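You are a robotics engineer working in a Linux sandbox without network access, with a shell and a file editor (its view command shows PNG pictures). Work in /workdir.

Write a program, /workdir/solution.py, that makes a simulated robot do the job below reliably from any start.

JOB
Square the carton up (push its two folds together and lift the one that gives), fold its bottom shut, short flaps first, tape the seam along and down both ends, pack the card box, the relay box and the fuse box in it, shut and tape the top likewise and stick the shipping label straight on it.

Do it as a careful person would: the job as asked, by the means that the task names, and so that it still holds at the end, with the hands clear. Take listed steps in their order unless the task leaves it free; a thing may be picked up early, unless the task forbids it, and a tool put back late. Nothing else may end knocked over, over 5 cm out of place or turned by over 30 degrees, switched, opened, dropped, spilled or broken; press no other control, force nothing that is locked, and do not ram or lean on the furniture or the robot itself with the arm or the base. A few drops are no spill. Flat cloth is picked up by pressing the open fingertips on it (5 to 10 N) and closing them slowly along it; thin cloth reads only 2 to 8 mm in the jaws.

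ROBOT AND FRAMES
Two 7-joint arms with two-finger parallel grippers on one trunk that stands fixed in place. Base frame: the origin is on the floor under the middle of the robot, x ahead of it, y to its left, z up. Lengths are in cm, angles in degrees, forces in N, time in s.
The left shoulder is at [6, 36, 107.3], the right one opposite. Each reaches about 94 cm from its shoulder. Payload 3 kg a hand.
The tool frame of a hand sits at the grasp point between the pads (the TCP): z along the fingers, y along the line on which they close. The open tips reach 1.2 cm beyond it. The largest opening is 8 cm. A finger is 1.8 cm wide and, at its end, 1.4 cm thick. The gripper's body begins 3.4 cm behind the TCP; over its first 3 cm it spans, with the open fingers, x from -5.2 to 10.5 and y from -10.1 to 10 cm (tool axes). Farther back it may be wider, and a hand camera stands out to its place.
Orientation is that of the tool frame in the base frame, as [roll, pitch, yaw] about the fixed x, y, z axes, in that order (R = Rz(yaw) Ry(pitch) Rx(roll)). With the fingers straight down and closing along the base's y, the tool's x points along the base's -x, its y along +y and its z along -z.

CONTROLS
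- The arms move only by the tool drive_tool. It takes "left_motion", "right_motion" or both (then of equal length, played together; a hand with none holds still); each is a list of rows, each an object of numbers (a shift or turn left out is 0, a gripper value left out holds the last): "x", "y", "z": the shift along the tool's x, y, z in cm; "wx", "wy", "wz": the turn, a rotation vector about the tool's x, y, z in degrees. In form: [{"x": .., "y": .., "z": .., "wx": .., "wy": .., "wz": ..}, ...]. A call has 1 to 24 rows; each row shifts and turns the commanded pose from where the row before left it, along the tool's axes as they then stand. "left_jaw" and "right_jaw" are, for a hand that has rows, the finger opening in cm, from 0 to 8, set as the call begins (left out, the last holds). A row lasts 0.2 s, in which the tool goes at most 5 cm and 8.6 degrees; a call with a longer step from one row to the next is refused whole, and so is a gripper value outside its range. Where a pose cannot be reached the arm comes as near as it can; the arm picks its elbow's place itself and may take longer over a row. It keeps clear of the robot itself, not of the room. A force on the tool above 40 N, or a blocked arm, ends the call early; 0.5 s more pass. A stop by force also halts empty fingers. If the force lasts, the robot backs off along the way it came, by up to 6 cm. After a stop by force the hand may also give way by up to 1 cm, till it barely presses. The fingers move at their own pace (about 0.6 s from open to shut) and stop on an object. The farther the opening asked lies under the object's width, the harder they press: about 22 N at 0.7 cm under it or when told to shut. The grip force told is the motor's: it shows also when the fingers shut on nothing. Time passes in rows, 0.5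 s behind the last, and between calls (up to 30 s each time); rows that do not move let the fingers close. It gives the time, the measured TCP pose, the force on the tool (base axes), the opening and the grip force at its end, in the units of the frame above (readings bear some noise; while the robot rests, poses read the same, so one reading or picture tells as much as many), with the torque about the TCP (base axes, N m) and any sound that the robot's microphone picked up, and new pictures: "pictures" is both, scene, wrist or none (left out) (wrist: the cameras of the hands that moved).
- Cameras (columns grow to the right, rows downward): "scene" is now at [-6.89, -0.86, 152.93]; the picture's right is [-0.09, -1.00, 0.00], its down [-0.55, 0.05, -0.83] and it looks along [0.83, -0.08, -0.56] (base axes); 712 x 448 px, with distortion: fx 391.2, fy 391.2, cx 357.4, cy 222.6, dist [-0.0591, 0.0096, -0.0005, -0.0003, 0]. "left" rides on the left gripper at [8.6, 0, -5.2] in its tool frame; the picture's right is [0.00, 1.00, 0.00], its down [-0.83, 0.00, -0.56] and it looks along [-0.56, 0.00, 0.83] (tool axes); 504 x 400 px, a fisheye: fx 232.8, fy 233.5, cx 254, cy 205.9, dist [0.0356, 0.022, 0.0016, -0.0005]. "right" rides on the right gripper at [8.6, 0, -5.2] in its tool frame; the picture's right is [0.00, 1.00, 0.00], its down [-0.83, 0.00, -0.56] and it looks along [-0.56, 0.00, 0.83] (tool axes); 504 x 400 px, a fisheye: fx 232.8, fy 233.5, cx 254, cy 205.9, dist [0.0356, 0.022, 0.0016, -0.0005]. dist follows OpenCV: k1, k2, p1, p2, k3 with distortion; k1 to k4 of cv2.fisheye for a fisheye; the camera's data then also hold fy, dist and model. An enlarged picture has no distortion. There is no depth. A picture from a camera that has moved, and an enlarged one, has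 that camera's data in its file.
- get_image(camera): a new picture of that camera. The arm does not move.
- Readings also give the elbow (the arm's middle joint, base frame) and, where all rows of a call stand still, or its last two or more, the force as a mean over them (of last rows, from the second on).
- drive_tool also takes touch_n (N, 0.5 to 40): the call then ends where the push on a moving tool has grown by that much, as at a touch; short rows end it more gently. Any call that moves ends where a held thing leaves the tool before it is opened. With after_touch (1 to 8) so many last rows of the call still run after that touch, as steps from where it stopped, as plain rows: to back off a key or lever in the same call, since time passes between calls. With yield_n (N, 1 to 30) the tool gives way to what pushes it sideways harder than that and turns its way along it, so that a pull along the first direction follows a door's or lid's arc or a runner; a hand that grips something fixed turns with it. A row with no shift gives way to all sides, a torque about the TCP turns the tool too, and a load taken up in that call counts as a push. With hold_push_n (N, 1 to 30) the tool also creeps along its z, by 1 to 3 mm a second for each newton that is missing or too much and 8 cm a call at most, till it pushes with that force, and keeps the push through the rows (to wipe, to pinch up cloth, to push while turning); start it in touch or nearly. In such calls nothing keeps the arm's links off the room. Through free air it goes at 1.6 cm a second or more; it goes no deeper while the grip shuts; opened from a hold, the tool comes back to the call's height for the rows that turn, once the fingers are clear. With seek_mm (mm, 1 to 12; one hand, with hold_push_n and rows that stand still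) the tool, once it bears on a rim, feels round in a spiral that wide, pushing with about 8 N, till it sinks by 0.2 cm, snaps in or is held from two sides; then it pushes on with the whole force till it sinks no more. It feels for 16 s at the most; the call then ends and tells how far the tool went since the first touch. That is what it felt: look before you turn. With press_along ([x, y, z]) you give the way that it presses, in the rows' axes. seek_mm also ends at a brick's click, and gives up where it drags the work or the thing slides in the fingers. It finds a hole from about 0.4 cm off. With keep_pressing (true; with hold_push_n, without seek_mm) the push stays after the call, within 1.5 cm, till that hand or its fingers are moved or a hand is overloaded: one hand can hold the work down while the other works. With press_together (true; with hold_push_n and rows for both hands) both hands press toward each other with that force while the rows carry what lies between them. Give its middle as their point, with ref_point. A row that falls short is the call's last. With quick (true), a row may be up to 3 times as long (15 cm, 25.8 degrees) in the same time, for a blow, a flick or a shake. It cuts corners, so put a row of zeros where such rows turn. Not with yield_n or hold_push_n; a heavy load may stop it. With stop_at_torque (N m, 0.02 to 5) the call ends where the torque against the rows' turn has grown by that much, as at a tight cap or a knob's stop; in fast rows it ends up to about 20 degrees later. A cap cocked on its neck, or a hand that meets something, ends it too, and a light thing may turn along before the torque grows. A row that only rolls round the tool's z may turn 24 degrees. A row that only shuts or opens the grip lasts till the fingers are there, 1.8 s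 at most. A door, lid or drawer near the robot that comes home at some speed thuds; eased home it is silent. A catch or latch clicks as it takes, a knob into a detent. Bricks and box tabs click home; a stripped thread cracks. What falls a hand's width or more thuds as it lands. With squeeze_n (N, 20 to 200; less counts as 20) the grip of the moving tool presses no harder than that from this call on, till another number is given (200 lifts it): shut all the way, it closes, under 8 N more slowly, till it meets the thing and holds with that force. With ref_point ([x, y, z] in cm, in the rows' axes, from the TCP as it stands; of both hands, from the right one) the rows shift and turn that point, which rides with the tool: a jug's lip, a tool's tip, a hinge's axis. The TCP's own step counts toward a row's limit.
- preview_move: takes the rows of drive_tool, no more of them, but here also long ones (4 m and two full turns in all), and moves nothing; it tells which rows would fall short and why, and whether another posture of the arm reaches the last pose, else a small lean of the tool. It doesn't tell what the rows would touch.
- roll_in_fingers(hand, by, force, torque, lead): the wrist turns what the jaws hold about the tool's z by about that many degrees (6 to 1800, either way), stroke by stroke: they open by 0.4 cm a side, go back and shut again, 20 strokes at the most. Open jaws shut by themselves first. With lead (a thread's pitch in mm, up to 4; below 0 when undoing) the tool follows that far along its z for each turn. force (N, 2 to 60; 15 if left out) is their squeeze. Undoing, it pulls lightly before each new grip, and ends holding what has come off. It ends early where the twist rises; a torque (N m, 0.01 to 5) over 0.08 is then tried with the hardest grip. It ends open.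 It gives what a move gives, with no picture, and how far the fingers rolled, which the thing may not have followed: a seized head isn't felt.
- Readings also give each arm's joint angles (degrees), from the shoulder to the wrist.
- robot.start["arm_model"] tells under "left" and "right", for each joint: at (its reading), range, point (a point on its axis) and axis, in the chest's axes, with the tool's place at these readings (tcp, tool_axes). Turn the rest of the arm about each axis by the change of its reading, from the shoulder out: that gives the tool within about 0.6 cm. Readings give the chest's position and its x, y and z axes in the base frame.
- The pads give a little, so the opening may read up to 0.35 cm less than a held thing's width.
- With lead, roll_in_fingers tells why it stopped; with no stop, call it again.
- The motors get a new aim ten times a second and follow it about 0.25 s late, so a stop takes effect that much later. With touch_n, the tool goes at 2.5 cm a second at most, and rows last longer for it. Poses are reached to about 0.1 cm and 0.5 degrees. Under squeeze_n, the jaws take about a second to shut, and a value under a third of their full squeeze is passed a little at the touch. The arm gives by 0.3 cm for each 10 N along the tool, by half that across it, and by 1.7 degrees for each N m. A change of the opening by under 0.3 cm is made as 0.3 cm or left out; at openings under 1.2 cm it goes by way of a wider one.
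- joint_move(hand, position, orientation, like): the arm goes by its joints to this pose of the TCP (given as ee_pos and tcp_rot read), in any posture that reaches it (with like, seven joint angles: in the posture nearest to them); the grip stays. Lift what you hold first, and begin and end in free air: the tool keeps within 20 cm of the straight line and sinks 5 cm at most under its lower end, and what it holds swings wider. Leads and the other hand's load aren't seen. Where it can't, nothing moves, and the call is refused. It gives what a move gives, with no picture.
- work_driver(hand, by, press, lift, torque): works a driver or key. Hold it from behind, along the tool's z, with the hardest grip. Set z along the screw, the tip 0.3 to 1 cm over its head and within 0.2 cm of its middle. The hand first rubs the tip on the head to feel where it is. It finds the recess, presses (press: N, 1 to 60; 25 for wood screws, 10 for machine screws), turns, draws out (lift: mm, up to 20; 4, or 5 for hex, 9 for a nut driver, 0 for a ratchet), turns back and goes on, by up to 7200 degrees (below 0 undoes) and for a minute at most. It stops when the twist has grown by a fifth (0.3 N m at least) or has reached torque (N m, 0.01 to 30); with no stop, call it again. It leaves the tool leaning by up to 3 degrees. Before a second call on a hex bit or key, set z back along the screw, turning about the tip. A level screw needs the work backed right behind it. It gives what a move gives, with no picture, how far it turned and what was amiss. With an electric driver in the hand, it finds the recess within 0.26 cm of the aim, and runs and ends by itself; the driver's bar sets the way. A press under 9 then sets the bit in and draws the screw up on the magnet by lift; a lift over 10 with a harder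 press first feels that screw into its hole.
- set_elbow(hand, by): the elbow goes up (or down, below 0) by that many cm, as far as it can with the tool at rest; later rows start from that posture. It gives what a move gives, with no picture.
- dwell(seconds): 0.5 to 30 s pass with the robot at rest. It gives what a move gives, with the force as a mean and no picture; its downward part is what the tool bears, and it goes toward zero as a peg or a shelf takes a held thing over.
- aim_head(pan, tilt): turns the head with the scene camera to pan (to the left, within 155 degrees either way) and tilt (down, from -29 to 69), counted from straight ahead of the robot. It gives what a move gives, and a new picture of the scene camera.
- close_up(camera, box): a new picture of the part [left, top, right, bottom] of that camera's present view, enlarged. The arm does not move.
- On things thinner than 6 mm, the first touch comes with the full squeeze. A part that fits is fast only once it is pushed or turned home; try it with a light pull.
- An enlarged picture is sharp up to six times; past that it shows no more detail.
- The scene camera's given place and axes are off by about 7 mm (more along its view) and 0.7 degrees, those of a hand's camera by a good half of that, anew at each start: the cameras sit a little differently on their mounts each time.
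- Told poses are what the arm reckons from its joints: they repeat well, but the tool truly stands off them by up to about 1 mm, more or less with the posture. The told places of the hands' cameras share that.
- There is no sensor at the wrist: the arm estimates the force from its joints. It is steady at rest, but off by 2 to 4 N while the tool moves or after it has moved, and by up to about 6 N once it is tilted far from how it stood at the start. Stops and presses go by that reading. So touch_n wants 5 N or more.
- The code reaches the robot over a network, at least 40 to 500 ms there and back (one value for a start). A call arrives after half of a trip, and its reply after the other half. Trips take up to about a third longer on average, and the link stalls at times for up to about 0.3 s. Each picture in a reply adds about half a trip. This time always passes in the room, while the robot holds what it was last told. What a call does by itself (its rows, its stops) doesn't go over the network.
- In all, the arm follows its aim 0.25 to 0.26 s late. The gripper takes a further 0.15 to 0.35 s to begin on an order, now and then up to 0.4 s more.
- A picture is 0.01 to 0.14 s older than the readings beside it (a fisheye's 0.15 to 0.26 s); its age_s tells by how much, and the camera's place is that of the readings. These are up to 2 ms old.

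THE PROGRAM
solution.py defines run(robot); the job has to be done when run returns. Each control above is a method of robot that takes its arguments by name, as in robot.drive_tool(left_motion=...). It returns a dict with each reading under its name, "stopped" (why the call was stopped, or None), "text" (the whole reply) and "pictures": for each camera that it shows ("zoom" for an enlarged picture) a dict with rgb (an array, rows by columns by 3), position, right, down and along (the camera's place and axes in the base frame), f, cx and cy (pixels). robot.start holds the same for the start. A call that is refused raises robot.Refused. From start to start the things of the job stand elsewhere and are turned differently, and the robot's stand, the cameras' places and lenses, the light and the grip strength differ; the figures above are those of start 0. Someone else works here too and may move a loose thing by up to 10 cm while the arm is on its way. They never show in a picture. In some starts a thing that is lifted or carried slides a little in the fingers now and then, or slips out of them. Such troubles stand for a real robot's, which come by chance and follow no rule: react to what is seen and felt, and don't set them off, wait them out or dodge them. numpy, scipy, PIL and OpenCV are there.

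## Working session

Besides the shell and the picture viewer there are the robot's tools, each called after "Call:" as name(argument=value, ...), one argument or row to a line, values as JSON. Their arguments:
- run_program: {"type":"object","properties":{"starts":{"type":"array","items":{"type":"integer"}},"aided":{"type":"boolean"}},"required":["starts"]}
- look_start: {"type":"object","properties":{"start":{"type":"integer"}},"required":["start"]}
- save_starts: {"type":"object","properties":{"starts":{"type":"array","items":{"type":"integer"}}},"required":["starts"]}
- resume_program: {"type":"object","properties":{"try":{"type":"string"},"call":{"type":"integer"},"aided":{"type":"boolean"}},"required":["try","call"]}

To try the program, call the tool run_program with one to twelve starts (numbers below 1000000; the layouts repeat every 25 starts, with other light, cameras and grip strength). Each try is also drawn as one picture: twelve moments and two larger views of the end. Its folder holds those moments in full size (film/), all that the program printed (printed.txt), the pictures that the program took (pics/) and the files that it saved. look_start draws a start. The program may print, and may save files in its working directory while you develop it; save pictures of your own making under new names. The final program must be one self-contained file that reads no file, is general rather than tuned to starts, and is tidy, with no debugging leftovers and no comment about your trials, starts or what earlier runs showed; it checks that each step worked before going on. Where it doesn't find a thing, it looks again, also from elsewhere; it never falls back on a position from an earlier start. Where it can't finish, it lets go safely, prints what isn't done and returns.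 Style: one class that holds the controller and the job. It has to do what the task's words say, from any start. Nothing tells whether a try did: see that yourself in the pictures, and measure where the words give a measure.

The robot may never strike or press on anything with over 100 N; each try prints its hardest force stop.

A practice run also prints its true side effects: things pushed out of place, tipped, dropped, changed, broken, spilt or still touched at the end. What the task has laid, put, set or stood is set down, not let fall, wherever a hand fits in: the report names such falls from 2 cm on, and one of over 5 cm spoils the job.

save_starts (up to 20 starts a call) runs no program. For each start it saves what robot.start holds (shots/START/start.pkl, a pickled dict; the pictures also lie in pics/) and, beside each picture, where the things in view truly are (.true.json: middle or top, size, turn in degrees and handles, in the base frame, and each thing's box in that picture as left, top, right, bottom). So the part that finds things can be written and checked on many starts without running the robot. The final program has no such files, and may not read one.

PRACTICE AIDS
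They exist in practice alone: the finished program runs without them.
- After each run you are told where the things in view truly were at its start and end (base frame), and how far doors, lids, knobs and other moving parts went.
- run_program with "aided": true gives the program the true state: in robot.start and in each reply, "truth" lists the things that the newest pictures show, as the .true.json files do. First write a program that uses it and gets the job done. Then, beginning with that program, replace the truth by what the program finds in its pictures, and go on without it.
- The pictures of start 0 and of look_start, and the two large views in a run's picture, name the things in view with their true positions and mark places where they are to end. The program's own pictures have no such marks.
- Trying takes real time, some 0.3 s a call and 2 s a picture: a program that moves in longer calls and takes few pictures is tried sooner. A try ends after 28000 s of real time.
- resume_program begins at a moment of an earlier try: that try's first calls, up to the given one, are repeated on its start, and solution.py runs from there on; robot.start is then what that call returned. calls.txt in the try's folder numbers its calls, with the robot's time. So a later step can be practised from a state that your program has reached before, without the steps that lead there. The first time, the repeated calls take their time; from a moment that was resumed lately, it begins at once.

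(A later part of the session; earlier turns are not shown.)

Call:
run_program(
  starts=[1,8,13,14,15,16,18,20,21,22,23,24],
  aided=true,
)

```text
start 1: the program ran to its end; ended at 951 s after 530 calls; force stops 0; side effects: sp gun on the floor; picture: runs/088_start1/film.png
truly, at the start (base frame, cm): card box middle [71.0, -4.4, 75.8], turned -173.0 degrees; carton inside top [69.3, -23.5, 82.8], turned -90.0 degrees; relay box middle [79.2, 15.0, 75.4], turned -67.0 degrees; fuse box middle [68.6, 14.2, 75.6], turned 149.0 degrees; shipping label middle [86.8, 1.0, 81.5], turned -90.0 degrees; carton front bottom flap middle [64.4, -23.5, 74.2], turned to 0.0 degrees (shut 90.0, open 0.0); carton left bottom flap middle [64.8, -20.0, 74.9], turned to 0.0 degrees (shut 90.0, open 0.0); carton back bottom flap middle [64.4, -40.5, 75.2], turned to 0.0 degrees (shut 90.0, open 0.0); carton right bottom flap middle [64.8, -44.0, 74.5], turned to -0.0 degrees (shut 90.0, open 0.0); carton left wall middle [73.8, -20.0, 74.9], turned to 2.0 degrees (shut 90.0, open 0.0); carton back wall middle [73.8, -40.5, 75.2], turned to 178.0 degrees (shut 90.0, open 0.0)
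truly, at the end (base frame, cm): carton middle [69.0, -11.6, 79.2], turned -8.0 degrees; shipping label middle [86.8, 1.0, 81.5], turned -90.0 degrees
truly, parts that move: carton front bottom flap turns from 90 (shut) to 0 (open) degrees: 0 at the start, 0 to 90.3 on the way, 90 at the end; carton left bottom flap turns from 90 (shut) to 0 (open) degrees: 0 at the start, 0 to 164.3 on the way, 89.8 at the end; carton back bottom flap turns from 90 (shut) to 0 (open) degrees: 0 at the start, 0 to 90.2 on the way, 90 at the end; carton right bottom flap turns from 90 (shut) to 0 (open) degrees: -0 at the start, -0 to 169.1 on the way, 89.8 at the end; carton left wall turns from 90 (shut) to 0 (open) degrees: 2 at the start, 2 to 132.9 on the way, 89.8 at the end; carton back wall turns from 90 (shut) to 0 (open) degrees: 178 at the start, 47.1 to 178 on the way, 90.2 at the end; carton back top flap turns from 90 (shut) to 0 (open) degrees: 0 at the start, -91.1 to 90.3 on the way, 44.4 at the end; carton front top flap turns from 90 (shut) to 0 (open) degrees: 0 at the start, -90.1 to 90.3 on the way, 50.3 at the end
Trouble: the right hand fell short
The hands are not clear: the right hand fell short
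Trouble: the right hand fell short
The hands are not clear: stopped (right hand): the held thing left the tool; the commanded pose is now the measured one
Trouble: the gun is not to be seen
Trouble: the gun is not to be seen
Trouble: the gun is not to be seen
Trouble: the gun is not to be seen
Trouble: the gun is not to be seen
FAILED tape the top RuntimeError('given up') [('work', 1673)]
end at stage 12

start 8: the program ran to its end; ended at 1018 s after 546 calls; force stops 0; side effects: sp gun on the floor; picture: runs/088_start8/film.png
truly, at the start (base frame, cm): carton middle [73.1, -32.5, 74.2], turned -78.0 degrees; card box middle [66.6, 8.6, 75.8], turned -179.0 degrees; carton inside top [68.7, -33.4, 82.8], turned -78.0 degrees; relay box middle [62.1, -2.2, 75.4], turned 4.0 degrees; fuse box middle [81.5, 12.0, 75.6], turned 134.0 degrees; shipping label middle [86.8, -3.4, 81.5], turned -98.0 degrees; carton left bottom flap middle [63.5, -31.0, 74.9], turned to 0.0 degrees (shut 90.0, open 0.0); carton front bottom flap middle [63.9, -34.5, 74.2], turned to 0.0 degrees (shut 90.0, open 0.0); carton back bottom flap middle [67.5, -51.1, 75.2], turned to 0.0 degrees (shut 90.0, open 0.0); carton left wall middle [72.3, -29.0, 74.9], turned to 2.0 degrees (shut 90.0, open 0.0); label feeder middle [89.3, -3.7, 77.7], turned -98.0 degrees; carton back wall middle [76.7, -49.1, 75.2], turned to 178.0 degrees (shut 90.0, open 0.0); carton left top flap middle [81.1, -27.1, 74.9], turned to 0.0 degrees (shut 90.0, open 0.0)
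truly, at the end (base frame, cm): carton middle [68.8, -11.5, 79.2], turned -6.0 degrees; fuse box middle [66.7, -20.1, 78.9], turned 84.0 degrees; shipping label middle [86.8, -3.4, 81.5], turned -98.0 degrees
truly, parts that move: carton left bottom flap turns from 90 (shut) to 0 (open) degrees: 0 at the start, 0 to 166.7 on the way, 89.8 at the end; carton front bottom flap turns from 90 (shut) to 0 (open) degrees: 0 at the start, 0 to 90.3 on the way, 90 at the end; carton back bottom flap turns from 90 (shut) to 0 (open) degrees: 0 at the start, 0 to 90.3 on the way, 90 at the end; carton left wall turns from 90 (shut) to 0 (open) degrees: 2 at the start, 2 to 134.1 on the way, 88.8 at the end; carton back wall turns from 90 (shut) to 0 (open) degrees: 178 at the start, 45.9 to 178 on the way, 91.2 at the end; carton left top flap turns from 90 (shut) to 0 (open) degrees: 0 at the start, 0 to 126.8 on the way, 88.3 at the end; carton front top flap turns from 90 (shut) to 0 (open) degrees: 0 at the start, -91.2 to 90.3 on the way, 50.9 at the end; carton back top flap turns from 90 (shut) to 0 (open) degrees: 0 at the start, -90.7 to 90.3 on the way, 44.3 at the end
Trouble: the right hand fell short
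The hands are not clear: stopped (right hand): the held thing left the tool; the commanded pose is now the measured one
Trouble: the gun is not to be seen
Trouble: the gun is not to be seen
Trouble: the gun is not to be seen
Trouble: the gun is not to be seen
Trouble: the gun is not to be seen
Trouble: the gun is not to be seen
FAILED tape the top RuntimeError('given up') [('work', 1673)]
end at stage 12

start 13: the program ran to its end; ended at 686 s after 429 calls; force stops 0; side effects: none; picture: runs/088_start13/film.png
truly, at the start (base frame, cm): carton middle [72.1, -26.8, 74.2], turned -94.0 degrees; card box middle [66.4, -5.6, 75.8], turned 1.0 degrees; carton inside top [67.6, -26.5, 82.8], turned -94.0 degrees; relay box middle [69.1, 5.4, 75.4], turned 78.0 degrees; fuse box middle [66.5, 18.8, 75.6], turned -103.0 degrees; shipping label middle [86.2, -3.9, 81.5], turned -100.0 degrees; carton left bottom flap middle [63.3, -22.7, 74.9], turned to 0.0 degrees (shut 90.0, open 0.0); carton front bottom flap middle [62.7, -26.2, 74.2], turned to 0.0 degrees (shut 90.0, open 0.0); carton back bottom flap middle [61.5, -43.1, 75.2], turned to 0.0 degrees (shut 90.0, open 0.0); carton right bottom flap middle [61.7, -46.6, 74.5], turned to -0.0 degrees (shut 90.0, open 0.0); carton left wall middle [72.3, -23.3, 74.9], turned to 2.0 degrees (shut 90.0, open 0.0); label feeder middle [88.8, -4.4, 77.7], turned -100.0 degrees; carton back wall middle [70.9, -43.8, 75.2], turned to 178.0 degrees (shut 90.0, open 0.0)
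truly, at the end (base frame, cm): carton middle [67.9, -11.7, 87.6], turned 172.0 degrees; card box middle [78.8, 11.6, 75.8], turned -45.0 degrees; carton inside top [66.7, -20.3, 92.1], turned 172.0 degrees; relay box middle [59.4, 25.1, 75.4], turned 45.0 degrees; fuse box middle [69.9, 26.6, 75.6], turned -90.0 degrees; shipping label middle [86.2, -3.9, 81.5], turned -100.0 degrees; carton back bottom flap middle [65.8, -25.6, 95.5], turned to 49.6 degrees (shut 90.0, open 0.0); carton back wall middle [65.4, -28.9, 87.6], turned to 90.7 degrees (shut 90.0, open 0.0)
truly, parts that move: carton left bottom flap turns from 90 (shut) to 0 (open) degrees: 0 at the start, 0 to 166.7 on the way, 87.8 at the end; carton front bottom flap turns from 90 (shut) to 0 (open) degrees: 0 at the start, -0.6 to 89.8 on the way, 49.9 at the end; carton back bottom flap turns from 90 (shut) to 0 (open) degrees: 0 at the start, -0.1 to 90.3 on the way, 49.6 at the end; carton right bottom flap turns from 90 (shut) to 0 (open) degrees: -0 at the start, -0.1 to 167.3 on the way, 87.8 at the end; carton left wall turns from 90 (shut) to 0 (open) degrees: 2 at the start, 2 to 134.3 on the way, 89.3 at the end; carton back wall turns from 90 (shut) to 0 (open) degrees: 178 at the start, 45.7 to 178 on the way, 90.7 at the end; carton back top flap turns from 90 (shut) to 0 (open) degrees: 0 at the start, -1.1 to 0.6 on the way, 0.6 at the end; carton front top flap turns from 90 (shut) to 0 (open) degrees: 0 at the start, 0 to 2.9 on the way, 2.7 at the end
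Trouble: stopped in row 21 (right hand): the held thing left the tool; the commanded pose is now the measured one
Trouble: the gun is not to be seen
Trouble: the gun is not to be seen
Trouble: the gun is not to be seen
Trouble: the gun is not to be seen
Trouble: the gun is not to be seen
Trouble: the gun is not to be seen
Trouble: the gun is not to be seen
Trouble: the gun is not to be seen
Trouble: the gun is not to be seen
Trouble: the gun is not to be seen
Trouble: the gun is not to be seen
FAILED tape the bottom RuntimeError('given up') [('work', 1673)]
end at stage 6

start 14: the program ran to its end; ended at 1197 s after 647 calls; force stops 1, the hardest at 47 N; side effects: sp gun on the floor; picture: runs/088_start14/film.png
truly, at the start (base frame, cm): carton middle [69.3, -21.7, 74.2], turned -94.0 degrees; card box middle [64.1, -0.5, 75.8], turned -177.0 degrees; carton inside top [64.8, -21.4, 82.8], turned -94.0 degrees; relay box middle [68.8, 8.3, 75.4], turned -4.0 degrees; fuse box middle [68.7, 20.7, 75.6], turned -135.0 degrees; shipping label middle [82.9, 9.6, 81.5], turned -100.0 degrees; carton back bottom flap middle [58.7, -38.0, 75.2], turned to 0.0 degrees (shut 90.0, open 0.0); carton back wall middle [68.1, -38.6, 75.2], turned to 178.0 degrees (shut 90.0, open 0.0); carton front bottom flap middle [59.9, -21.0, 74.2], turned to 0.0 degrees (shut 90.0, open 0.0); carton left bottom flap middle [60.6, -17.5, 74.9], turned to 0.0 degrees (shut 90.0, open 0.0); carton left wall middle [69.5, -18.2, 74.9], turned to 2.0 degrees (shut 90.0, open 0.0); carton back top flap middle [77.5, -39.3, 75.2], turned to 0.0 degrees (shut 90.0, open 0.0); carton front top flap middle [78.6, -22.3, 74.2], turned to 0.0 degrees (shut 90.0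, open 0.0); carton left top flap middle [78.5, -18.8, 74.9], turned to 0.0 degrees (shut 90.0, open 0.0); label feeder middle [85.5, 9.1, 77.7], turned -100.0 degrees
truly, at the end (base frame, cm): carton middle [69.5, -14.7, 79.2], turned -1.0 degrees; shipping label middle [82.9, 9.6, 81.5], turned -100.0 degrees
truly, parts that move: carton back bottom flap turns from 90 (shut) to 0 (open) degrees: 0 at the start, 0 to 90.3 on the way, 90 at the end; carton back wall turns from 90 (shut) to 0 (open) degrees: 178 at the start, 45.9 to 178 on the way, 90 at the end; carton front bottom flap turns from 90 (shut) to 0 (open) degrees: 0 at the start, 0 to 90.3 on the way, 90 at the end; carton left bottom flap turns from 90 (shut) to 0 (open) degrees: 0 at the start, 0 to 166.9 on the way, 89.7 at the end; carton left wall turns from 90 (shut) to 0 (open) degrees: 2 at the start, 2 to 134.1 on the way, 90 at the end; carton back top flap turns from 90 (shut) to 0 (open) degrees: 0 at the start, -91.5 to 90.3 on the way, 42.4 at the end; carton front top flap turns from 90 (shut) to 0 (open) degrees: 0 at the start, -120.6 to 90.3 on the way, 40 at the end; carton left top flap turns from 90 (shut) to 0 (open) degrees: 0 at the start, -1.4 to 110.4 on the way, 86.7 at the end
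Trouble: the right hand fell short
The hands are not clear: the right hand fell short
Trouble: the right hand fell short
The hands are not clear: the right hand fell short
Trouble: the right hand fell short
The hands are not clear: stopped (right hand): the held thing left the tool; the commanded pose is now the measured one
Trouble: a flap is not as it should be
Trouble: the gun is not to be seen
Trouble: the gun is not to be seen
Trouble: stopped in row 19 (right hand): the held thing left the tool; the commanded pose is now the measured one
Trouble: stopped in row 13 (left hand): the force on the tool passed its limit at 47 N (the readings are from after the stop); the commanded pose is now the measured one
Trouble: the gun is not to be seen
Trouble: the gun is not to be seen
Trouble: the gun is not to be seen
Trouble: the gun is not to be seen
FAILED tape the top RuntimeError('given up') [('work', 1673)]
end at stage 12

start 15: the program ran to its end; ended at 986 s after 496 calls; force stops 0; side effects: none; picture: runs/088_start15/film.png
truly, at the start (base frame, cm): card box middle [64.8, -7.1, 75.8], turned 178.0 degrees; carton inside top [69.3, -23.5, 82.8], turned -90.0 degrees; relay box middle [67.3, 3.5, 75.4], turned -4.0 degrees; fuse box middle [67.5, 20.3, 75.6], turned 157.0 degrees; shipping label middle [86.8, 1.0, 81.5], turned -90.0 degrees; carton front bottom flap middle [64.4, -23.5, 74.2], turned to 0.0 degrees (shut 90.0, open 0.0); carton left bottom flap middle [64.8, -20.0, 74.9], turned to 0.0 degrees (shut 90.0, open 0.0); carton back bottom flap middle [64.4, -40.5, 75.2], turned to 0.0 degrees (shut 90.0, open 0.0); carton right bottom flap middle [64.8, -44.0, 74.5], turned to -0.0 degrees (shut 90.0, open 0.0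); carton left wall middle [73.8, -20.0, 74.9], turned to 2.0 degrees (shut 90.0, open 0.0); carton back wall middle [73.8, -40.5, 75.2], turned to 178.0 degrees (shut 90.0, open 0.0); carton left top flap middle [82.8, -20.0, 74.9], turned to 0.0 degrees (shut 90.0, open 0.0); carton front top flap middle [83.2, -23.5, 74.2], turned to 0.0 degrees (shut 90.0, open 0.0); carton back top flap middle [83.2, -40.5, 75.2], turned to 0.0 degrees (shut 90.0, open 0.0); label feeder middle [89.4, 1.0, 77.7], turned -90.0 degrees
truly, at the end (base frame, cm): carton middle [68.7, -11.1, 79.2], turned -6.0 degrees; carton inside top [67.8, -19.8, 74.8], turned -6.0 degrees; shipping label middle [68.0, -15.1, 84.5], turned -96.0 degrees
truly, parts that move: carton front bottom flap turns from 90 (shut) to 0 (open) degrees: 0 at the start, 0 to 90.3 on the way, 90 at the end; carton left bottom flap turns from 90 (shut) to 0 (open) degrees: 0 at the start, 0 to 168.4 on the way, 89.8 at the end; carton back bottom flap turns from 90 (shut) to 0 (open) degrees: 0 at the start, -0.1 to 90.3 on the way, 90 at the end; carton right bottom flap turns from 90 (shut) to 0 (open) degrees: -0 at the start, -0 to 164.3 on the way, 89.8 at the end; carton left wall turns from 90 (shut) to 0 (open) degrees: 2 at the start, 2 to 134.1 on the way, 90 at the end; carton back wall turns from 90 (shut) to 0 (open) degrees: 178 at the start, 45.9 to 178 on the way, 90 at the end; carton left top flap turns from 90 (shut) to 0 (open) degrees: 0 at the start, -1.1 to 126.7 on the way, 89.9 at the end; carton front top flap turns from 90 (shut) to 0 (open) degrees: 0 at the start, -90.9 to 90.3 on the way, 90.2 at the end
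Trouble: a flap is not as it should be
end at stage 16

start 16: the program ran to its end; ended at 953 s after 549 calls; force stops 0; side effects: sp gun on the floor; picture: runs/088_start16/film.png
truly, at the start (base frame, cm): carton middle [69.7, -27.0, 74.2], turned -82.0 degrees; card box middle [69.3, 1.6, 75.8], turned -50.0 degrees; carton inside top [65.3, -27.6, 82.8], turned -82.0 degrees; relay box middle [84.8, 20.2, 75.4], turned 153.0 degrees; fuse box middle [67.5, 18.3, 75.6], turned 85.0 degrees; shipping label middle [88.6, -2.7, 81.5], turned -89.0 degrees; carton left bottom flap middle [60.3, -24.8, 74.9], turned to 0.0 degrees (shut 90.0, open 0.0); carton front bottom flap middle [60.4, -28.3, 74.2], turned to 0.0 degrees (shut 90.0, open 0.0); carton back bottom flap middle [62.8, -45.2, 75.2], turned to 0.0 degrees (shut 90.0, open 0.0); carton left wall middle [69.2, -23.5, 74.9], turned to 2.0 degrees (shut 90.0, open 0.0); carton back wall middle [72.1, -43.8, 75.2], turned to 178.0 degrees (shut 90.0, open 0.0)
truly, at the end (base frame, cm): carton middle [71.3, -11.6, 79.2], turned -12.0 degrees; shipping label middle [88.6, -2.7, 81.5], turned -89.0 degrees
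truly, parts that move: carton left bottom flap turns from 90 (shut) to 0 (open) degrees: 0 at the start, 0 to 172 on the way, 89.8 at the end; carton front bottom flap turns from 90 (shut) to 0 (open) degrees: 0 at the start, 0 to 90.3 on the way, 90.1 at the end; carton back bottom flap turns from 90 (shut) to 0 (open) degrees: 0 at the start, 0 to 90 on the way, 90 at the end; carton left wall turns from 90 (shut) to 0 (open) degrees: 2 at the start, 2 to 134.2 on the way, 88.9 at the end; carton back wall turns from 90 (shut) to 0 (open) degrees: 178 at the start, 45.8 to 178 on the way, 91.1 at the end; carton back top flap turns from 90 (shut) to 0 (open) degrees: 0 at the start, -89.6 to 88.9 on the way, 42.8 at the end; carton front top flap turns from 90 (shut) to 0 (open) degrees: 0 at the start, -89.8 to 90.1 on the way, 50.8 at the end; carton left top flap turns from 90 (shut) to 0 (open) degrees: 0 at the start, 0 to 124.1 on the way, 88.2 at the end
Trouble: the right hand fell short
The hands are not clear: the right hand fell short
Trouble: the right hand fell short
The hands are not clear: the right hand fell short
Trouble: the right hand fell short
The hands are not clear: the right hand fell short
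Trouble: the right hand fell short
The hands are not clear: the right hand fell short
Trouble: the right hand fell short
The hands are not clear: the right hand fell short
Trouble: the right hand fell short
The hands are not clear: stopped (right hand): the held thing left the tool; the commanded pose is now the measured one
Trouble: the gun is not to be seen
Trouble: the gun is not to be seen
Trouble: the gun is not to be seen
Trouble: the gun is not to be seen
FAILED tape the top RuntimeError('given up') [('work', 1673)]
end at stage 12

start 18: the program ran to its end; ended at 1135 s after 628 calls; force stops 0; side effects: sp gun on the floor; picture: runs/088_start18/film.png
truly, at the start (base frame, cm): carton middle [69.9, -27.3, 74.2], turned -89.0 degrees; card box middle [74.3, -6.1, 75.8], turned 11.0 degrees; carton inside top [65.5, -27.4, 82.8], turned -89.0 degrees; relay box middle [64.8, 4.5, 75.4], turned 12.0 degrees; fuse box middle [77.6, 13.2, 75.6], turned 27.0 degrees; shipping label middle [88.8, -3.1, 81.5], turned -70.0 degrees; carton front bottom flap middle [60.5, -27.4, 74.2], turned to 0.0 degrees (shut 90.0, open 0.0); carton left bottom flap middle [60.9, -23.9, 74.9], turned to 0.0 degrees (shut 90.0, open 0.0); carton back bottom flap middle [60.7, -44.4, 75.2], turned to 0.0 degrees (shut 90.0, open 0.0); carton right bottom flap middle [61.1, -47.9, 74.5], turned to -0.0 degrees (shut 90.0, open 0.0); carton left wall middle [69.9, -23.8, 74.9], turned to 2.0 degrees (shut 90.0, open 0.0); carton back wall middle [70.1, -44.3, 75.2], turned to 178.0 degrees (shut 90.0, open 0.0); label feeder middle [91.3, -2.3, 77.7], turned -70.0 degrees
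truly, at the end (base frame, cm): carton middle [68.9, -11.5, 79.2], turned -7.0 degrees; shipping label middle [88.8, -3.1, 81.5], turned -70.0 degrees
truly, parts that move: carton front bottom flap turns from 90 (shut) to 0 (open) degrees: 0 at the start, 0 to 90.3 on the way, 90 at the end; carton left bottom flap turns from 90 (shut) to 0 (open) degrees: 0 at the start, 0 to 171.4 on the way, 89.7 at the end; carton back bottom flap turns from 90 (shut) to 0 (open) degrees: 0 at the start, -0.1 to 90.3 on the way, 89.9 at the end; carton right bottom flap turns from 90 (shut) to 0 (open) degrees: -0 at the start, -0 to 163.4 on the way, 89.8 at the end; carton left wall turns from 90 (shut) to 0 (open) degrees: 2 at the start, 2 to 133.3 on the way, 88.1 at the end; carton back wall turns from 90 (shut) to 0 (open) degrees: 178 at the start, 46.7 to 178 on the way, 91.9 at the end; carton back top flap turns from 90 (shut) to 0 (open) degrees: 0 at the start, -90.9 to 90.3 on the way, 44.3 at the end; carton front top flap turns from 90 (shut) to 0 (open) degrees: 0 at the start, -91.3 to 90.3 on the way, 50.9 at the end
Trouble: stopped in row 9 (right hand): the held thing left the tool; the commanded pose is now the measured one
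Trouble: stopped in row 5 (right hand): the held thing left the tool; the commanded pose is now the measured one
Trouble: the right hand fell short
The hands are not clear: the right hand fell short
Trouble: the right hand fell short
The hands are not clear: the right hand fell short
Trouble: the right hand fell short
The hands are not clear: the right hand fell short
Trouble: the right hand fell short
The hands are not clear: the right hand fell short
Trouble: the right hand fell short
The hands are not clear: stopped (right hand): the held thing left the tool; the commanded pose is now the measured one
Trouble: the gun is not to be seen
Trouble: the gun is not to be seen
Trouble: the gun is not to be seen
Trouble: the gun is not to be seen
Trouble: the gun is not to be seen
FAILED tape the top RuntimeError('given up') [('work', 1673)]
end at stage 12

start 20: the program ran to its end; ended at 1035 s after 598 calls; force stops 0; side effects: sp gun on the floor; picture: runs/088_start20/film.png
truly, at the start (base frame, cm): carton middle [73.8, -18.5, 74.2], turned -90.0 degrees; card box middle [68.3, 0.0, 75.8], turned 4.0 degrees; carton inside top [69.3, -18.5, 82.8], turned -90.0 degrees; relay box middle [80.4, 19.7, 75.4], turned -148.0 degrees; fuse box middle [61.8, 19.5, 75.6], turned 165.0 degrees; shipping label middle [86.8, 6.0, 81.5], turned -90.0 degrees; carton back bottom flap middle [64.4, -35.5, 75.2], turned to 0.0 degrees (shut 90.0, open 0.0); carton front bottom flap middle [64.4, -18.5, 74.2], turned to 0.0 degrees (shut 90.0, open 0.0); carton back wall middle [73.8, -35.5, 75.2], turned to 178.0 degrees (shut 90.0, open 0.0); carton left bottom flap middle [64.8, -15.0, 74.9], turned to 0.0 degrees (shut 90.0, open 0.0); carton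 left wall middle [73.8, -15.0, 74.9], turned to 2.0 degrees (shut 90.0, open 0.0); carton back top flap middle [83.2, -35.5, 75.2], turned to 0.0 degrees (shut 90.0, open 0.0); carton front top flap middle [83.2, -18.5, 74.2], turned to 0.0 degrees (shut 90.0, open 0.0); carton left top flap middle [82.8, -15.0, 74.9], turned to 0.0 degrees (shut 90.0, open 0.0); label feeder middle [89.4, 6.0, 77.7], turned -90.0 degrees; red tape gun middle [75.7, -60.6, 76.9], turned 10.0 degrees
truly, at the end (base frame, cm): carton middle [68.9, -11.6, 79.2], turned -8.0 degrees; shipping label middle [86.8, 6.0, 81.5], turned -90.0 degrees
truly, parts that move: carton back bottom flap turns from 90 (shut) to 0 (open) degrees: 0 at the start, -0.2 to 90.2 on the way, 90 at the end; carton front bottom flap turns from 90 (shut) to 0 (open) degrees: 0 at the start, 0 to 90.3 on the way, 90 at the end; carton back wall turns from 90 (shut) to 0 (open) degrees: 178 at the start, 46.7 to 178 on the way, 90.2 at the end; carton left bottom flap turns from 90 (shut) to 0 (open) degrees: 0 at the start, 0 to 164.4 on the way, 89.8 at the end; carton left wall turns from 90 (shut) to 0 (open) degrees: 2 at the start, 2 to 133.3 on the way, 89.8 at the end; carton back top flap turns from 90 (shut) to 0 (open) degrees: 0 at the start, -90.8 to 90.3 on the way, 44.3 at the end; carton front top flap turns from 90 (shut) to 0 (open) degrees: 0 at the start, -90.2 to 90.3 on the way, 50.3 at the end; carton left top flap turns from 90 (shut) to 0 (open) degrees: 0 at the start, -1 to 125.1 on the way, 87.4 at the end
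Trouble: stopped in row 8 (right hand): the held thing left the tool; the commanded pose is now the measured one
Trouble: the right hand fell short
The hands are not clear: the right hand fell short
Trouble: the right hand fell short
The hands are not clear: the right hand fell short
Trouble: the right hand fell short
The hands are not clear: the right hand fell short
Trouble: the right hand fell short
The hands are not clear: the right hand fell short
Trouble: the right hand fell short
The hands are not clear: stopped (right hand): the held thing left the tool; the commanded pose is now the measured one
Trouble: the gun is not to be seen
Trouble: stopped in row 8 (right hand): the held thing left the tool; the commanded pose is now the measured one
Trouble: the gun is not to be seen
Trouble: the gun is not to be seen
Trouble: the gun is not to be seen
Trouble: the gun is not to be seen
FAILED tape the top RuntimeError('given up') [('work', 1673)]
end at stage 12

start 21: the program ran to its end; ended at 1200 s after 579 calls; force stops 1, the hardest at 40 N; side effects: sp gun on the floor; picture: runs/088_start21/film.png
truly, at the start (base frame, cm): carton middle [72.5, -17.2, 74.2], turned -85.0 degrees; card box middle [73.8, 0.2, 75.8], turned 0.0 degrees; carton inside top [68.0, -17.6, 82.8], turned -85.0 degrees; relay box middle [65.9, 14.5, 75.4], turned 85.0 degrees; fuse box middle [74.5, 20.5, 75.6], turned -112.0 degrees; shipping label middle [85.0, 11.4, 81.5], turned -83.0 degrees; carton front bottom flap middle [63.1, -18.0, 74.2], turned to 0.0 degrees (shut 90.0, open 0.0); carton left bottom flap middle [63.2, -14.5, 74.9], turned to 0.0 degrees (shut 90.0, open 0.0); carton back bottom flap middle [64.7, -34.9, 75.2], turned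 to 0.0 degrees (shut 90.0, open 0.0); carton left wall middle [72.2, -13.7, 74.9], turned to 2.0 degrees (shut 90.0, open 0.0); carton back wall middle [74.0, -34.1, 75.2], turned to 178.0 degrees (shut 90.0, open 0.0); carton left top flap middle [81.1, -12.8, 74.9], turned to 0.0 degrees (shut 90.0, open 0.0); carton front top flap middle [81.8, -16.3, 74.2], turned to 0.0 degrees (shut 90.0, open 0.0); carton back top flap middle [83.4, -33.2, 75.2], turned to 0.0 degrees (shut 90.0, open 0.0); label feeder middle [87.6, 11.7, 77.7], turned -83.0 degrees
truly, at the end (base frame, cm): carton middle [68.5, -11.0, 79.2], turned -6.0 degrees; fuse box middle [66.6, -20.0, 78.8], turned 81.0 degrees; shipping label middle [85.0, 11.4, 81.5], turned -83.0 degrees
truly, parts that move: carton front bottom flap turns from 90 (shut) to 0 (open) degrees: 0 at the start, 0 to 90.3 on the way, 90 at the end; carton left bottom flap turns from 90 (shut) to 0 (open) degrees: 0 at the start, 0 to 163.9 on the way, 89.8 at the end; carton back bottom flap turns from 90 (shut) to 0 (open) degrees: 0 at the start, -0.2 to 90.3 on the way, 90 at the end; carton left wall turns from 90 (shut) to 0 (open) degrees: 2 at the start, 2 to 133.6 on the way, 91 at the end; carton back wall turns from 90 (shut) to 0 (open) degrees: 178 at the start, 46.4 to 178 on the way, 89 at the end; carton left top flap turns from 90 (shut) to 0 (open) degrees: 0 at the start, -1.1 to 128.6 on the way, 87.9 at the end; carton front top flap turns from 90 (shut) to 0 (open) degrees: 0 at the start, -90.6 to 90.3 on the way, 51.4 at the end; carton back top flap turns from 90 (shut) to 0 (open) degrees: 0 at the start, -91.1 to 90.3 on the way, 44.8 at the end
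Trouble: stopped in row 4 (left hand): the held thing left the tool; the commanded pose is now the measured one
Trouble: the right hand fell short
The hands are not clear: the right hand fell short
Trouble: the right hand fell short
The hands are not clear: stopped (right hand): the held thing left the tool; the commanded pose is now the measured one
Trouble: the gun is not to be seen
Trouble: the gun is not to be seen
Trouble: the gun is not to be seen
Trouble: the gun is not to be seen
Trouble: the gun is not to be seen
FAILED tape the top RuntimeError('given up') [('work', 1673)]
end at stage 12

start 22: the program ran to its end; ended at 1065 s after 598 calls; force stops 0; side effects: sp gun on the floor; picture: runs/088_start22/film.png
truly, at the start (base frame, cm): carton middle [74.6, -23.2, 74.2], turned -97.0 degrees; card box middle [75.5, 4.4, 75.8], turned 74.0 degrees; carton inside top [70.2, -22.7, 82.8], turned -97.0 degrees; relay box middle [62.7, 12.7, 75.4], turned 135.0 degrees; fuse box middle [69.4, 24.1, 75.6], turned 167.0 degrees; shipping label middle [88.0, 7.9, 81.5], turned -80.0 degrees; carton back bottom flap middle [63.2, -39.0, 75.2], turned to 0.0 degrees (shut 90.0, open 0.0); carton front bottom flap middle [65.3, -22.1, 74.2], turned to 0.0 degrees (shut 90.0, open 0.0); carton left bottom flap middle [66.1, -18.7, 74.9], turned to 0.0 degrees (shut 90.0, open 0.0); carton right bottom flap middle [63.2, -42.5, 74.5], turned to -0.0 degrees (shut 90.0, open 0.0); carton back wall middle [72.5, -40.1, 75.2], turned to 178.0 degrees (shut 90.0, open 0.0); carton left wall middle [75.0, -19.8, 74.9], turned to 2.0 degrees (shut 90.0, open 0.0); carton back top flap middle [81.9, -41.3, 75.2], turned to 0.0 degrees (shut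 90.0, open 0.0); label feeder middle [90.6, 8.4, 77.7], turned -80.0 degrees; carton front top flap middle [83.9, -24.4, 74.2], turned to 0.0 degrees (shut 90.0, open 0.0); carton left top flap middle [84.0, -20.9, 74.9], turned to 0.0 degrees (shut 90.0, open 0.0)
truly, at the end (base frame, cm): carton middle [68.7, -11.1, 79.2], turned -7.0 degrees; shipping label middle [88.0, 7.9, 81.5], turned -80.0 degrees
truly, parts that move: carton back bottom flap turns from 90 (shut) to 0 (open) degrees: 0 at the start, 0 to 90.3 on the way, 90 at the end; carton front bottom flap turns from 90 (shut) to 0 (open) degrees: 0 at the start, 0 to 90.3 on the way, 90 at the end; carton left bottom flap turns from 90 (shut) to 0 (open) degrees: 0 at the start, 0 to 166.1 on the way, 89.8 at the end; carton right bottom flap turns from 90 (shut) to 0 (open) degrees: -0 at the start, -0.1 to 167.5 on the way, 89.8 at the end; carton back wall turns from 90 (shut) to 0 (open) degrees: 178 at the start, 46.5 to 178 on the way, 90.2 at the end; carton left wall turns from 90 (shut) to 0 (open) degrees: 2 at the start, 2 to 133.5 on the way, 89.8 at the end; carton back top flap turns from 90 (shut) to 0 (open) degrees: 0 at the start, -91.4 to 90.3 on the way, 44.3 at the end; carton front top flap turns from 90 (shut) to 0 (open) degrees: 0 at the start, -90.2 to 90.3 on the way, 50.5 at the end
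Trouble: the right hand fell short
The hands are not clear: stopped (right hand): the held thing left the tool; the commanded pose is now the measured one
Trouble: the gun is not to be seen
Trouble: the gun is not to be seen
Trouble: stopped in row 4 (left hand): the held thing left the tool; the commanded pose is now the measured one
Trouble: stopped in row 5 (left hand): the held thing left the tool; the commanded pose is now the measured one
Trouble: the gun is not to be seen
Trouble: the gun is not to be seen
Trouble: the gun is not to be seen
Trouble: the gun is not to be seen
FAILED tape the top RuntimeError('given up') [('work', 1673)]
end at stage 12

start 23: the program ran to its end; ended at 1011 s after 592 calls; force stops 0; side effects: sp gun on the floor; picture: runs/088_start23/film.png
truly, at the start (base frame, cm): carton middle [72.5, -27.4, 74.2], turned -86.0 degrees; card box middle [73.7, -8.7, 75.8], turned 0.0 degrees; carton inside top [68.1, -27.7, 82.8], turned -86.0 degrees; relay box middle [72.1, 1.7, 75.4], turned -1.0 degrees; fuse box middle [75.7, 18.2, 75.6], turned -156.0 degrees; shipping label middle [88.0, -3.7, 81.5], turned -72.0 degrees; carton back bottom flap middle [64.3, -44.9, 75.2], turned to 0.0 degrees (shut 90.0, open 0.0); carton front bottom flap middle [63.2, -28.0, 74.2], turned to 0.0 degrees (shut 90.0, open 0.0); carton left bottom flap middle [63.3, -24.5, 74.9], turned to 0.0 degrees (shut 90.0, open 0.0); carton back wall middle [73.7, -44.3, 75.2], turned to 178.0 degrees (shut 90.0, open 0.0); carton left wall middle [72.3, -23.9, 74.9], turned to 2.0 degrees (shut 90.0, open 0.0); carton back top flap middle [83.1, -43.7, 75.2], turned to 0.0 degrees (shut 90.0, open 0.0); carton left top flap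 middle [81.3, -23.2, 74.9], turned to 0.0 degrees (shut 90.0, open 0.0); carton front top flap middle [81.9, -26.7, 74.2], turned to 0.0 degrees (shut 90.0, open 0.0); label feeder middle [90.5, -2.9, 77.7], turned -72.0 degrees
truly, at the end (base frame, cm): carton middle [71.2, -11.6, 79.2], turned -12.0 degrees; shipping label middle [88.0, -3.7, 81.5], turned -72.0 degrees
truly, parts that move: carton back bottom flap turns from 90 (shut) to 0 (open) degrees: 0 at the start, 0 to 90.3 on the way, 90 at the end; carton front bottom flap turns from 90 (shut) to 0 (open) degrees: 0 at the start, 0 to 90.3 on the way, 90 at the end; carton left bottom flap turns from 90 (shut) to 0 (open) degrees: 0 at the start, 0 to 169 on the way, 89.8 at the end; carton back wall turns from 90 (shut) to 0 (open) degrees: 178 at the start, 46.3 to 178 on the way, 89.9 at the end; carton left wall turns from 90 (shut) to 0 (open) degrees: 2 at the start, 2 to 133.7 on the way, 90.1 at the end; carton back top flap turns from 90 (shut) to 0 (open) degrees: 0 at the start, -91.5 to 90.3 on the way, 44.1 at the end; carton left top flap turns from 90 (shut) to 0 (open) degrees: 0 at the start, -0.3 to 127.5 on the way, 87.1 at the end; carton front top flap turns from 90 (shut) to 0 (open) degrees: 0 at the start, -90.9 to 90.3 on the way, 49.9 at the end
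Trouble: the right hand fell short
The hands are not clear: the right hand fell short
Trouble: the right hand fell short
The hands are not clear: the right hand fell short
Trouble: the right hand fell short
The hands are not clear: the right hand fell short
Trouble: the right hand fell short
The hands are not clear: stopped (right hand): the held thing left the tool; the commanded pose is now the measured one
Trouble: the gun is not to be seen
Trouble: the gun is not to be seen
Trouble: the gun is not to be seen
Trouble: the gun is not to be seen
Trouble: the gun is not to be seen
Trouble: the gun is not to be seen
FAILED tape the top RuntimeError('given up') [('work', 1673)]
end at stage 12

start 24: the program ran to its end; ended at 949 s after 509 calls; force stops 0; side effects: none; picture: runs/088_start24/film.png
truly, at the start (base frame, cm): card box middle [70.6, 7.2, 75.8], turned 88.0 degrees; carton inside top [70.7, -14.7, 82.8], turned -105.0 degrees; relay box middle [73.9, 23.4, 75.4], turned -90.0 degrees; fuse box middle [61.6, 9.1, 75.6], turned 106.0 degrees; shipping label middle [88.4, 10.6, 81.5], turned -101.0 degrees; carton back bottom flap middle [61.7, -29.9, 75.2], turned to 0.0 degrees (shut 90.0, open 0.0); carton right bottom flap middle [61.2, -33.4, 74.5], turned to -0.0 degrees (shut 90.0, open 0.0); carton back wall middle [70.8, -32.3, 75.2], turned to 178.0 degrees (shut 90.0, open 0.0); carton front bottom flap middle [66.0, -13.5, 74.2], turned to 0.0 degrees (shut 90.0, open 0.0); carton left bottom flap middle [67.3, -10.2, 74.9], turned to 0.0 degrees (shut 90.0, open 0.0); carton left wall middle [76.0, -12.5, 74.9], turned to 2.0 degrees (shut 90.0, open 0.0); carton back top flap middle [79.8, -34.7, 75.2],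 turned to 0.0 degrees (shut 90.0, open 0.0); carton front top flap middle [84.1, -18.2, 74.2], turned to 0.0 degrees (shut 90.0, open 0.0); carton left top flap middle [84.7, -14.7, 74.9], turned to 0.0 degrees (shut 90.0, open 0.0)
truly, at the end (base frame, cm): carton middle [69.1, -11.4, 79.2], turned -8.0 degrees; shipping label middle [68.8, -15.8, 84.5], turned -98.0 degrees
truly, parts that move: carton back bottom flap turns from 90 (shut) to 0 (open) degrees: 0 at the start, -0.2 to 90.3 on the way, 90 at the end; carton right bottom flap turns from 90 (shut) to 0 (open) degrees: -0 at the start, -0 to 168.1 on the way, 89.8 at the end; carton back wall turns from 90 (shut) to 0 (open) degrees: 178 at the start, 46.4 to 178 on the way, 89.7 at the end; carton front bottom flap turns from 90 (shut) to 0 (open) degrees: 0 at the start, 0 to 90.3 on the way, 90 at the end; carton left bottom flap turns from 90 (shut) to 0 (open) degrees: 0 at the start, 0 to 166.5 on the way, 89.7 at the end; carton left wall turns from 90 (shut) to 0 (open) degrees: 2 at the start, 2 to 133.6 on the way, 90.3 at the end; carton back top flap turns from 90 (shut) to 0 (open) degrees: 0 at the start, -90.2 to 90.3 on the way, 90 at the end; carton front top flap turns from 90 (shut) to 0 (open) degrees: 0 at the start, -90.5 to 90.3 on the way, 90.2 at the end
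Trouble: stopped in row 4 (right hand): the held thing left the tool; the commanded pose is now the measured one
end at stage 16
```

```bash
cd /workdir; grep -n "raised\|==\|Trouble" runs/088_start1/dev.txt | cut -c1-260 | tail -22; grep -n "" runs/088_start1/log.txt | awk '$1+0>0' | sed -n '330,375p' | cut -c1-260
```

```text
27:== 2 stand it upside down: call 127 t 222 real 43 bw=90 fb=0 lb=0 bb=0 rb=-0 lw=90 rw=90 bt=-0 ft=0 lt=0 rt=0
31:== 3 fold the short bottom flaps: call 144 t 253 real 22 bw=91 fb=0 lb=86 bb=0 rb=89 lw=89 rw=89 bt=0 ft=1 lt=0 rt=0
34:== 4 turn the carton lengthwise: call 156 t 276 real 20 bw=89 fb=0 lb=86 bb=0 rb=89 lw=91 rw=91 bt=-0 ft=1 lt=0 rt=0
41:== 5 fold the long bottom flaps: call 173 t 302 real 20 bw=90 fb=46 lb=87 bb=46 rb=89 lw=90 rw=90 bt=-0 ft=1 lt=0 rt=0
46:   raised #212 [('traced', 1668), ('tape', 1291), ('lay_gun_back', 1301), ('move', 611)]
47:Trouble: the right hand fell short
52:Trouble: the right hand fell short
59:Trouble: the gun is not to be seen
64:== 6 tape the bottom: call 245 t 432 real 174 bw=90 fb=90 lb=90 bb=90 rb=90 lw=90 rw=90 bt=2 ft=2 lt=0 rt=0
67:== 7 turn the carton upright: call 272 t 483 real 48 bw=90 fb=90 lb=90 bb=90 rb=90 lw=90 rw=90 bt=1 ft=1 lt=-0 rt=0
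74:== 8 open its top: call 288 t 507 real 18 bw=90 fb=90 lb=90 bb=90 rb=90 lw=90 rw=90 bt=-45 ft=-45 lt=-0 rt=0
87:== 9 pack the boxes: call 377 t 719 real 193 bw=90 fb=90 lb=90 bb=90 rb=90 lw=90 rw=90 bt=-45 ft=-45 lt=-1 rt=0
91:== 10 fold the short top flaps: call 399 t 752 real 28 bw=90 fb=90 lb=90 bb=90 rb=90 lw=90 rw=90 bt=-45 ft=-45 lt=65 rt=64
98:== 11 fold the long top flaps: call 421 t 796 real 44 bw=90 fb=90 lb=90 bb=90 rb=90 lw=90 rw=90 bt=44 ft=50 lt=87 rt=87
107:   raised #444 [('traced', 1668), ('tape', 1280), ('find', 808)]
108:Trouble: the gun is not to be seen
118:   raised #471 [('traced', 1668), ('tape', 1280), ('find', 808)]
119:Trouble: the gun is not to be seen
129:   raised #498 [('traced', 1668), ('tape', 1280), ('find', 808)]
130:Trouble: the gun is not to be seen
140:   raised #525 [('traced', 1668), ('tape', 1280), ('find', 808)]
141:Trouble: the gun is not to be seen
330:452 j swing:650<reach:665<visit:675 r [ 66. -40. 106.] F[-1.  0. -0.] M[-0.11, -0.1, 0.02] w7.98 q[ -4  10   0 108   0  62  -4]
331:455 j swing:650<reach:665<visit:675 r [ 70. -36. 102.] F[-1. -0.  1.] M[-0.05, -0.05, 0.01] w7.98 q[ -2  18   2 102   0  60 -90]
332:458 j swing:650<reach:665<visit:675 r [ 76.  -30.1 106. ] F[-1. -1. -0.] M[0.08, -0.1, 0.05] w7.98 q[   0   29    6   80   -3   72 -163]
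333:461 j swing:650<reach:665<visit:675 r [ 42. -60. 110.] F[ 1.  0. -0.] M[-0.05, 0.1, 0.08] w7.98 q[-33 -21  -1 136   0  65 -33]
334:462 j swing:650<reach:665<visit:675 l [ 66.  -0. 106.] F[-0. -0.  1.] M[-0.01, 0.1, 0.04] w5.98 q[33 28 -2 81  1 71 30]
335:465 j swing:650<reach:665<visit:675 l [ 66.  -4. 100.] F[-1.  2.  3.] M[-0.42, 0.1, -0.02] w5.98 q[ 32  35   2  79  -2  66 -56]
336:468 j swing:650<reach:665<visit:675 l [ 69.1  -3.4 106. ] F[-1.  0.  1.] M[-0.38, -0.19, 0.07] w5.98 q[  30   39    3   63   -2   78 -137]
337:471 j swing:650<reach:665<visit:675 l [ 42.  52. 110.] F[-1. -0. -0.] M[-0.03, -0.03, 0.06] w5.98 q[-24 -28   0 143   0  66 -24]
338:473 d let_go:709<let_go:1615<attempt:1558 l [ 42.  52. 115.] F[-2.  0.  0.] M[-0.07, -0.15, -0.18] w5.98 q[-24 -30   0 136   0  73 -24] | r [ 41.9 -60.  114.9] F[-1. -0. -1.] M[-0.05, -0.07, 0.0] w7.98 q[-32 -23  -1 131   0  72 -33]
339:474 j swing:650<reach:665<visit:675 l [ 42.   52.  110.1] F[-1.  1.  2.] M[-0.36, -0.25, -0.07] w5.98 q[-24 -28   0 143   0  66 -24]
340:475 j swing:650<reach:665<visit:675 r [ 42.  -60.1 110. ] F[ 0. -1.  0.] M[-0.02, 0.01, 0.02] w7.98 q[-32 -21  -2 137  -1  65 -33]
341:479 j swing:650<reach:665<visit:675 r [ 66. -40. 106.] F[-1. -0. -1.] M[0.01, 0.0, 0.08] w7.98 q[ -5  10   1 108   0  63  -4]
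342:482 j swing:650<reach:665<visit:675 r [ 70.  -36.1 101.9] F[-1. -1.  0.] M[0.03, -0.06, -0.05] w7.98 q[ -2  19   2 101  -1  60 -89]
343:485 j swing:650<reach:665<visit:675 r [ 76.  -30.1 106. ] F[-1. -1. -1.] M[0.12, -0.16, -0.08] w7.98 q[   1   29    4   80   -2   72 -164]
344:488 j swing:650<reach:665<visit:675 r [ 42. -60. 110.] F[-0. -1. -1.] M[0.08, 0.01, 0.1] w7.98 q[-33 -21  -1 137   0  64 -34]
345:489 j swing:650<reach:665<visit:675 l [ 66.  -0. 106.] F[-1.  1.  2.] M[-0.33, -0.07, -0.1] w5.98 q[32 28 -2 80  1 72 30]
346:492 j swing:650<reach:665<visit:675 l [ 66.  -4. 100.] F[-2.  0.  0.] M[-0.29, 0.06, -0.03] w5.98 q[ 32  35   2  78  -2  67 -56]
347:495 j swing:650<reach:665<visit:675 l [ 69.2  -3.4 106. ] F[-2. -2.  1.] M[-0.03, -0.01, -0.16] w5.98 q[  30   39    3   63   -2   78 -137]
348:498 j swing:650<reach:665<visit:675 l [ 42.  52. 110.] F[ 1. -1.  2.] M[0.05, 0.06, -0.04] w5.98 q[-24 -28   0 143   0  66 -24]
349:500 d let_go:709<let_go:1615<attempt:1558 l [ 42.  52. 115.] F[0. 0. 0.] M[-0.21, 0.08, -0.19] w5.98 q[-24 -30   0 137   0  73 -24] | r [ 42. -60. 115.] F[-1. -1. -1.] M[-0.03, 0.06, -0.01] w7.98 q[-32 -23  -1 131   0  72 -33]
350:501 j swing:650<reach:665<visit:675 l [ 42.  52. 110.] F[-1.  2.  1.] M[-0.28, -0.22, 0.11] w5.98 q[-24 -28   0 143   0  66 -24]
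351:502 j swing:650<reach:665<visit:675 r [ 42. -60. 110.] F[-0. -2.  1.] M[0.03, 0.15, 0.11] w7.98 q[-32 -21  -1 137  -1  64 -33]
352:506 j swing:650<reach:665<visit:675 r [ 66.1 -40.  106. ] F[-2. -1. -1.] M[0.06, -0.05, -0.02] w7.98 q[ -4  10   1 108   0  63  -4]
353:509 j swing:650<reach:665<visit:675 r [ 70. -36. 102.] F[-1. -1.  0.] M[0.11, -0.03, 0.1] w7.98 q[ -2  18   2 101  -1  60 -89]
354:512 j swing:650<reach:665<visit:675 r [ 76. -30. 106.] F[-2. -1. -1.] M[0.03, -0.2, -0.03] w7.98 q[   2   29    4   80   -2   72 -164]
355:515 j swing:650<reach:665<visit:675 r [ 42. -60. 110.] F[ 1. -1. -1.] M[0.11, 0.19, -0.07] w7.98 q[-34 -21   0 137   0  64 -34]
356:516 j swing:650<reach:665<visit:675 l [ 66.  -0. 106.] F[-0.  2.  0.] M[-0.14, -0.06, -0.05] w5.98 q[32 28 -2 81  1 71 30]
357:519 j swing:650<reach:665<visit:675 l [ 66.  -4. 100.] F[-2. -1. -1.] M[-0.13, -0.05, 0.05] w5.98 q[ 33  35   2  79  -1  66 -56]
358:522 j swing:650<reach:665<visit:675 l [ 69.1  -3.4 106. ] F[-1.  0.  2.] M[-0.19, -0.12, -0.25] w5.98 q[  30   39    4   63   -2   78 -137]
359:525 j swing:650<reach:665<visit:675 l [ 42.   52.1 110. ] F[-1.  0.  1.] M[-0.03, -0.16, -0.08] w5.98 q[-24 -28   0 143   0  66 -24]
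360:527 d let_go:709<let_go:1615<attempt:1558 l [ 42.  52. 115.] F[-1.  0. -0.] M[-0.15, 0.01, -0.23] w5.98 q[-24 -30   0 136   0  73 -24] | r [ 42. -60. 115.] F[-1.  1. -1.] M[-0.07, -0.06, 0.0] w7.98 q[-34 -23   0 131   0  72 -34]
361:528 j swing:650<reach:665<visit:675 l [ 42.  52. 110.] F[-0. -1.  0.] M[0.0, -0.02, 0.06] w5.98 q[-24 -28   0 143   0  66 -24]
362:529 j swing:650<reach:665<visit:675 r [ 42. -60. 110.] F[-0.  0.  1.] M[-0.03, -0.01, 0.04] w7.98 q[-34 -21   0 137   0  64 -34]
```

```bash
cd /workdir; cat dev/log.sh; grep -h "raised" runs/088_start*/dev.txt | sed 's/#[0-9]*//' | sort | uniq -c | sort -rn | head -20; awk '$1>=205 && $1<=222' runs/088_start1/log.txt | cut -c1-420
```

```text
#!/bin/bash
# log.sh RUN from to
d=$(ls -d /workdir/runs/$1* | head -1); awk -v a=$2 -v b=$3 '/^[0-9]/{n=$1} n>=a&&n<=b' $d/log.txt | sed -e 's/  */ /g; s/\[ /[/g; s/ \]/]/g; s/\. / /g; s/\.\]/]/g; s/<[a-z_]*:[0-9]*<[a-z_]*:[0-9]* / /' | cut -c1-${4:-200}
     39    raised  [('traced', 1668), ('tape', 1280), ('find', 808)]
      9    raised  [('traced', 1668), ('tape', 1291), ('lay_gun_back', 1301), ('move', 611)]
      4    raised  [('tape', 1278), ('park', 679), ('visit', 675), ('reach', 664), ('move', 611)]
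      3    raised  [('traced', 1668), ('tape', 1288), ('lay_tape', 1324), ('move', 613)]
      3    raised  [('traced', 1668), ('pack_boxes', 1424), ('pack', 1398), ('move', 613)]
      2    raised  [('traced', 1668), ('tape', 1292), ('expect', 845)]
      2    raised  [('pack_boxes', 1424), ('pack', 1390), ('shift', 990), ('carry', 972), ('move', 613)]
      1    raised  [('traced', 1668), ('fold_top_long_flaps', 1456), ('move', 613)]
      1    raised  [('square_up', 1059), ('prepare_flat', 1035), ('shift', 990), ('carry', 972), ('move', 613)]
205 d press:690<lay_tape:1341<tape:1288 r [ 35.  -16.6  93. ] F[ 3. -2. -5.] M[-0.14, 0.15, 0.59] w2.21 q[  86  -46 -100  172  102   48 -106]
206 d press:690<lay_tape:1341<tape:1288 r [ 35.4 -16.6  93. ] F[ 1. -1. -6.] M[0.01, 0.07, 0.3] w2.21 q[  87  -47 -101  172  102   48 -106]
207 d press:690<lay_tape:1341<tape:1288 r [ 35.4 -16.7  93. ] F[-3. -1. -5.] M[-0.08, 0.08, 0.37] w2.21 q[  87  -46 -101  171  102   48 -106]
208 d press:690<lay_tape:1341<tape:1288 r [ 35.6 -16.6  93. ] F[-3. -0. -6.] M[-0.04, 0.05, 0.25] w2.21 q[  87  -47 -100  171  102   48 -106]
209 d press:690<lay_tape:1341<tape:1288 r [ 35.6 -16.7  93. ] F[-2. -0. -6.] M[-0.06, 0.09, 0.32] w2.21 q[  87  -46 -100  171  102   48 -106]
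210 d press:690<lay_tape:1341<tape:1288 r [ 35.8 -16.7  93. ] F[-4.  0. -5.] M[-0.12, 0.15, 0.21] w2.21 q[  87  -47 -100  171  102   48 -106]
211 d roll:1311<lay_tape:1343<tape:1288 r [ 35.7 -16.7  88.7] F[-3. -2. -4.] M[-0.16, 0.11, 0.44] w2.21 q[  98  -51 -116  167   98   49 -112]
212 d lay_gun_back:1301<tape:1291<traced:1668 r [ 33.1 -20.7  90.4] F[ 1. -2. -7.] M[0.1, -0.03, 0.33] w2.21 q[  86  -36 -111  174   90   59 -103]
214 d let_go:706<let_go:1615<attempt:1558 r [ 33.2 -22.7  90.9] F[ 2. -0. -7.] M[-0.08, 0.05, 0.42] w2.21 q[  91  -22 -116  174   90   73 -100]
215 d reach:664<visit:675<park:679 l [ 70.  -13.2 107.5] F[-0.  1.  2.] M[0.07, -0.09, -0.06] w6.00 q[  0  57  59  63 -18  60 -56]
216 j swing:650<reach:665<visit:675 l [ 41.9  52.  110. ] F[-0.  1.  1.] M[0.05, -0.1, 0.01] w6.00 q[-26 -28   2 143   1  66 -25]
217 d reach:664<visit:675<park:679 r [ 33.4 -22.6  91. ] F[ 2. -1. -7.] M[-0.09, 0.08, 0.46] w2.21 q[  91  -22 -115  174   90   73  -99]
219 d let_go:706<let_go:1615<attempt:1558 r [ 37.1 -63.8 103.3] F[ 2. -2. -7.] M[0.02, 0.0, 0.43] w2.21 q[  70  -25 -136  124   48  106  -58]
220 d let_go:706<let_go:1615<attempt:1558 r [ 65.8 -63.9 103.3] F[ 1. -2. -7.] M[0.09, 0.08, 0.36] w2.21 q[ 102  -53 -133   88   52   86  -38]
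221 d lift:622<let_go:707<let_go:1615 r [ 65.8 -64.   84.4] F[ 3. -1. -3.] M[-0.29, 0.1, 0.49] w2.21 q[ 110  -73 -141   76   45   86  -48]
222 d grip:625<let_go:708<let_go:1615 r [ 65.8 -64.   84.3] F[ 2. -1. -2.] M[-0.17, -0.1, 0.46] w3.75 q[ 110  -73 -141   76   45   86  -48]
```

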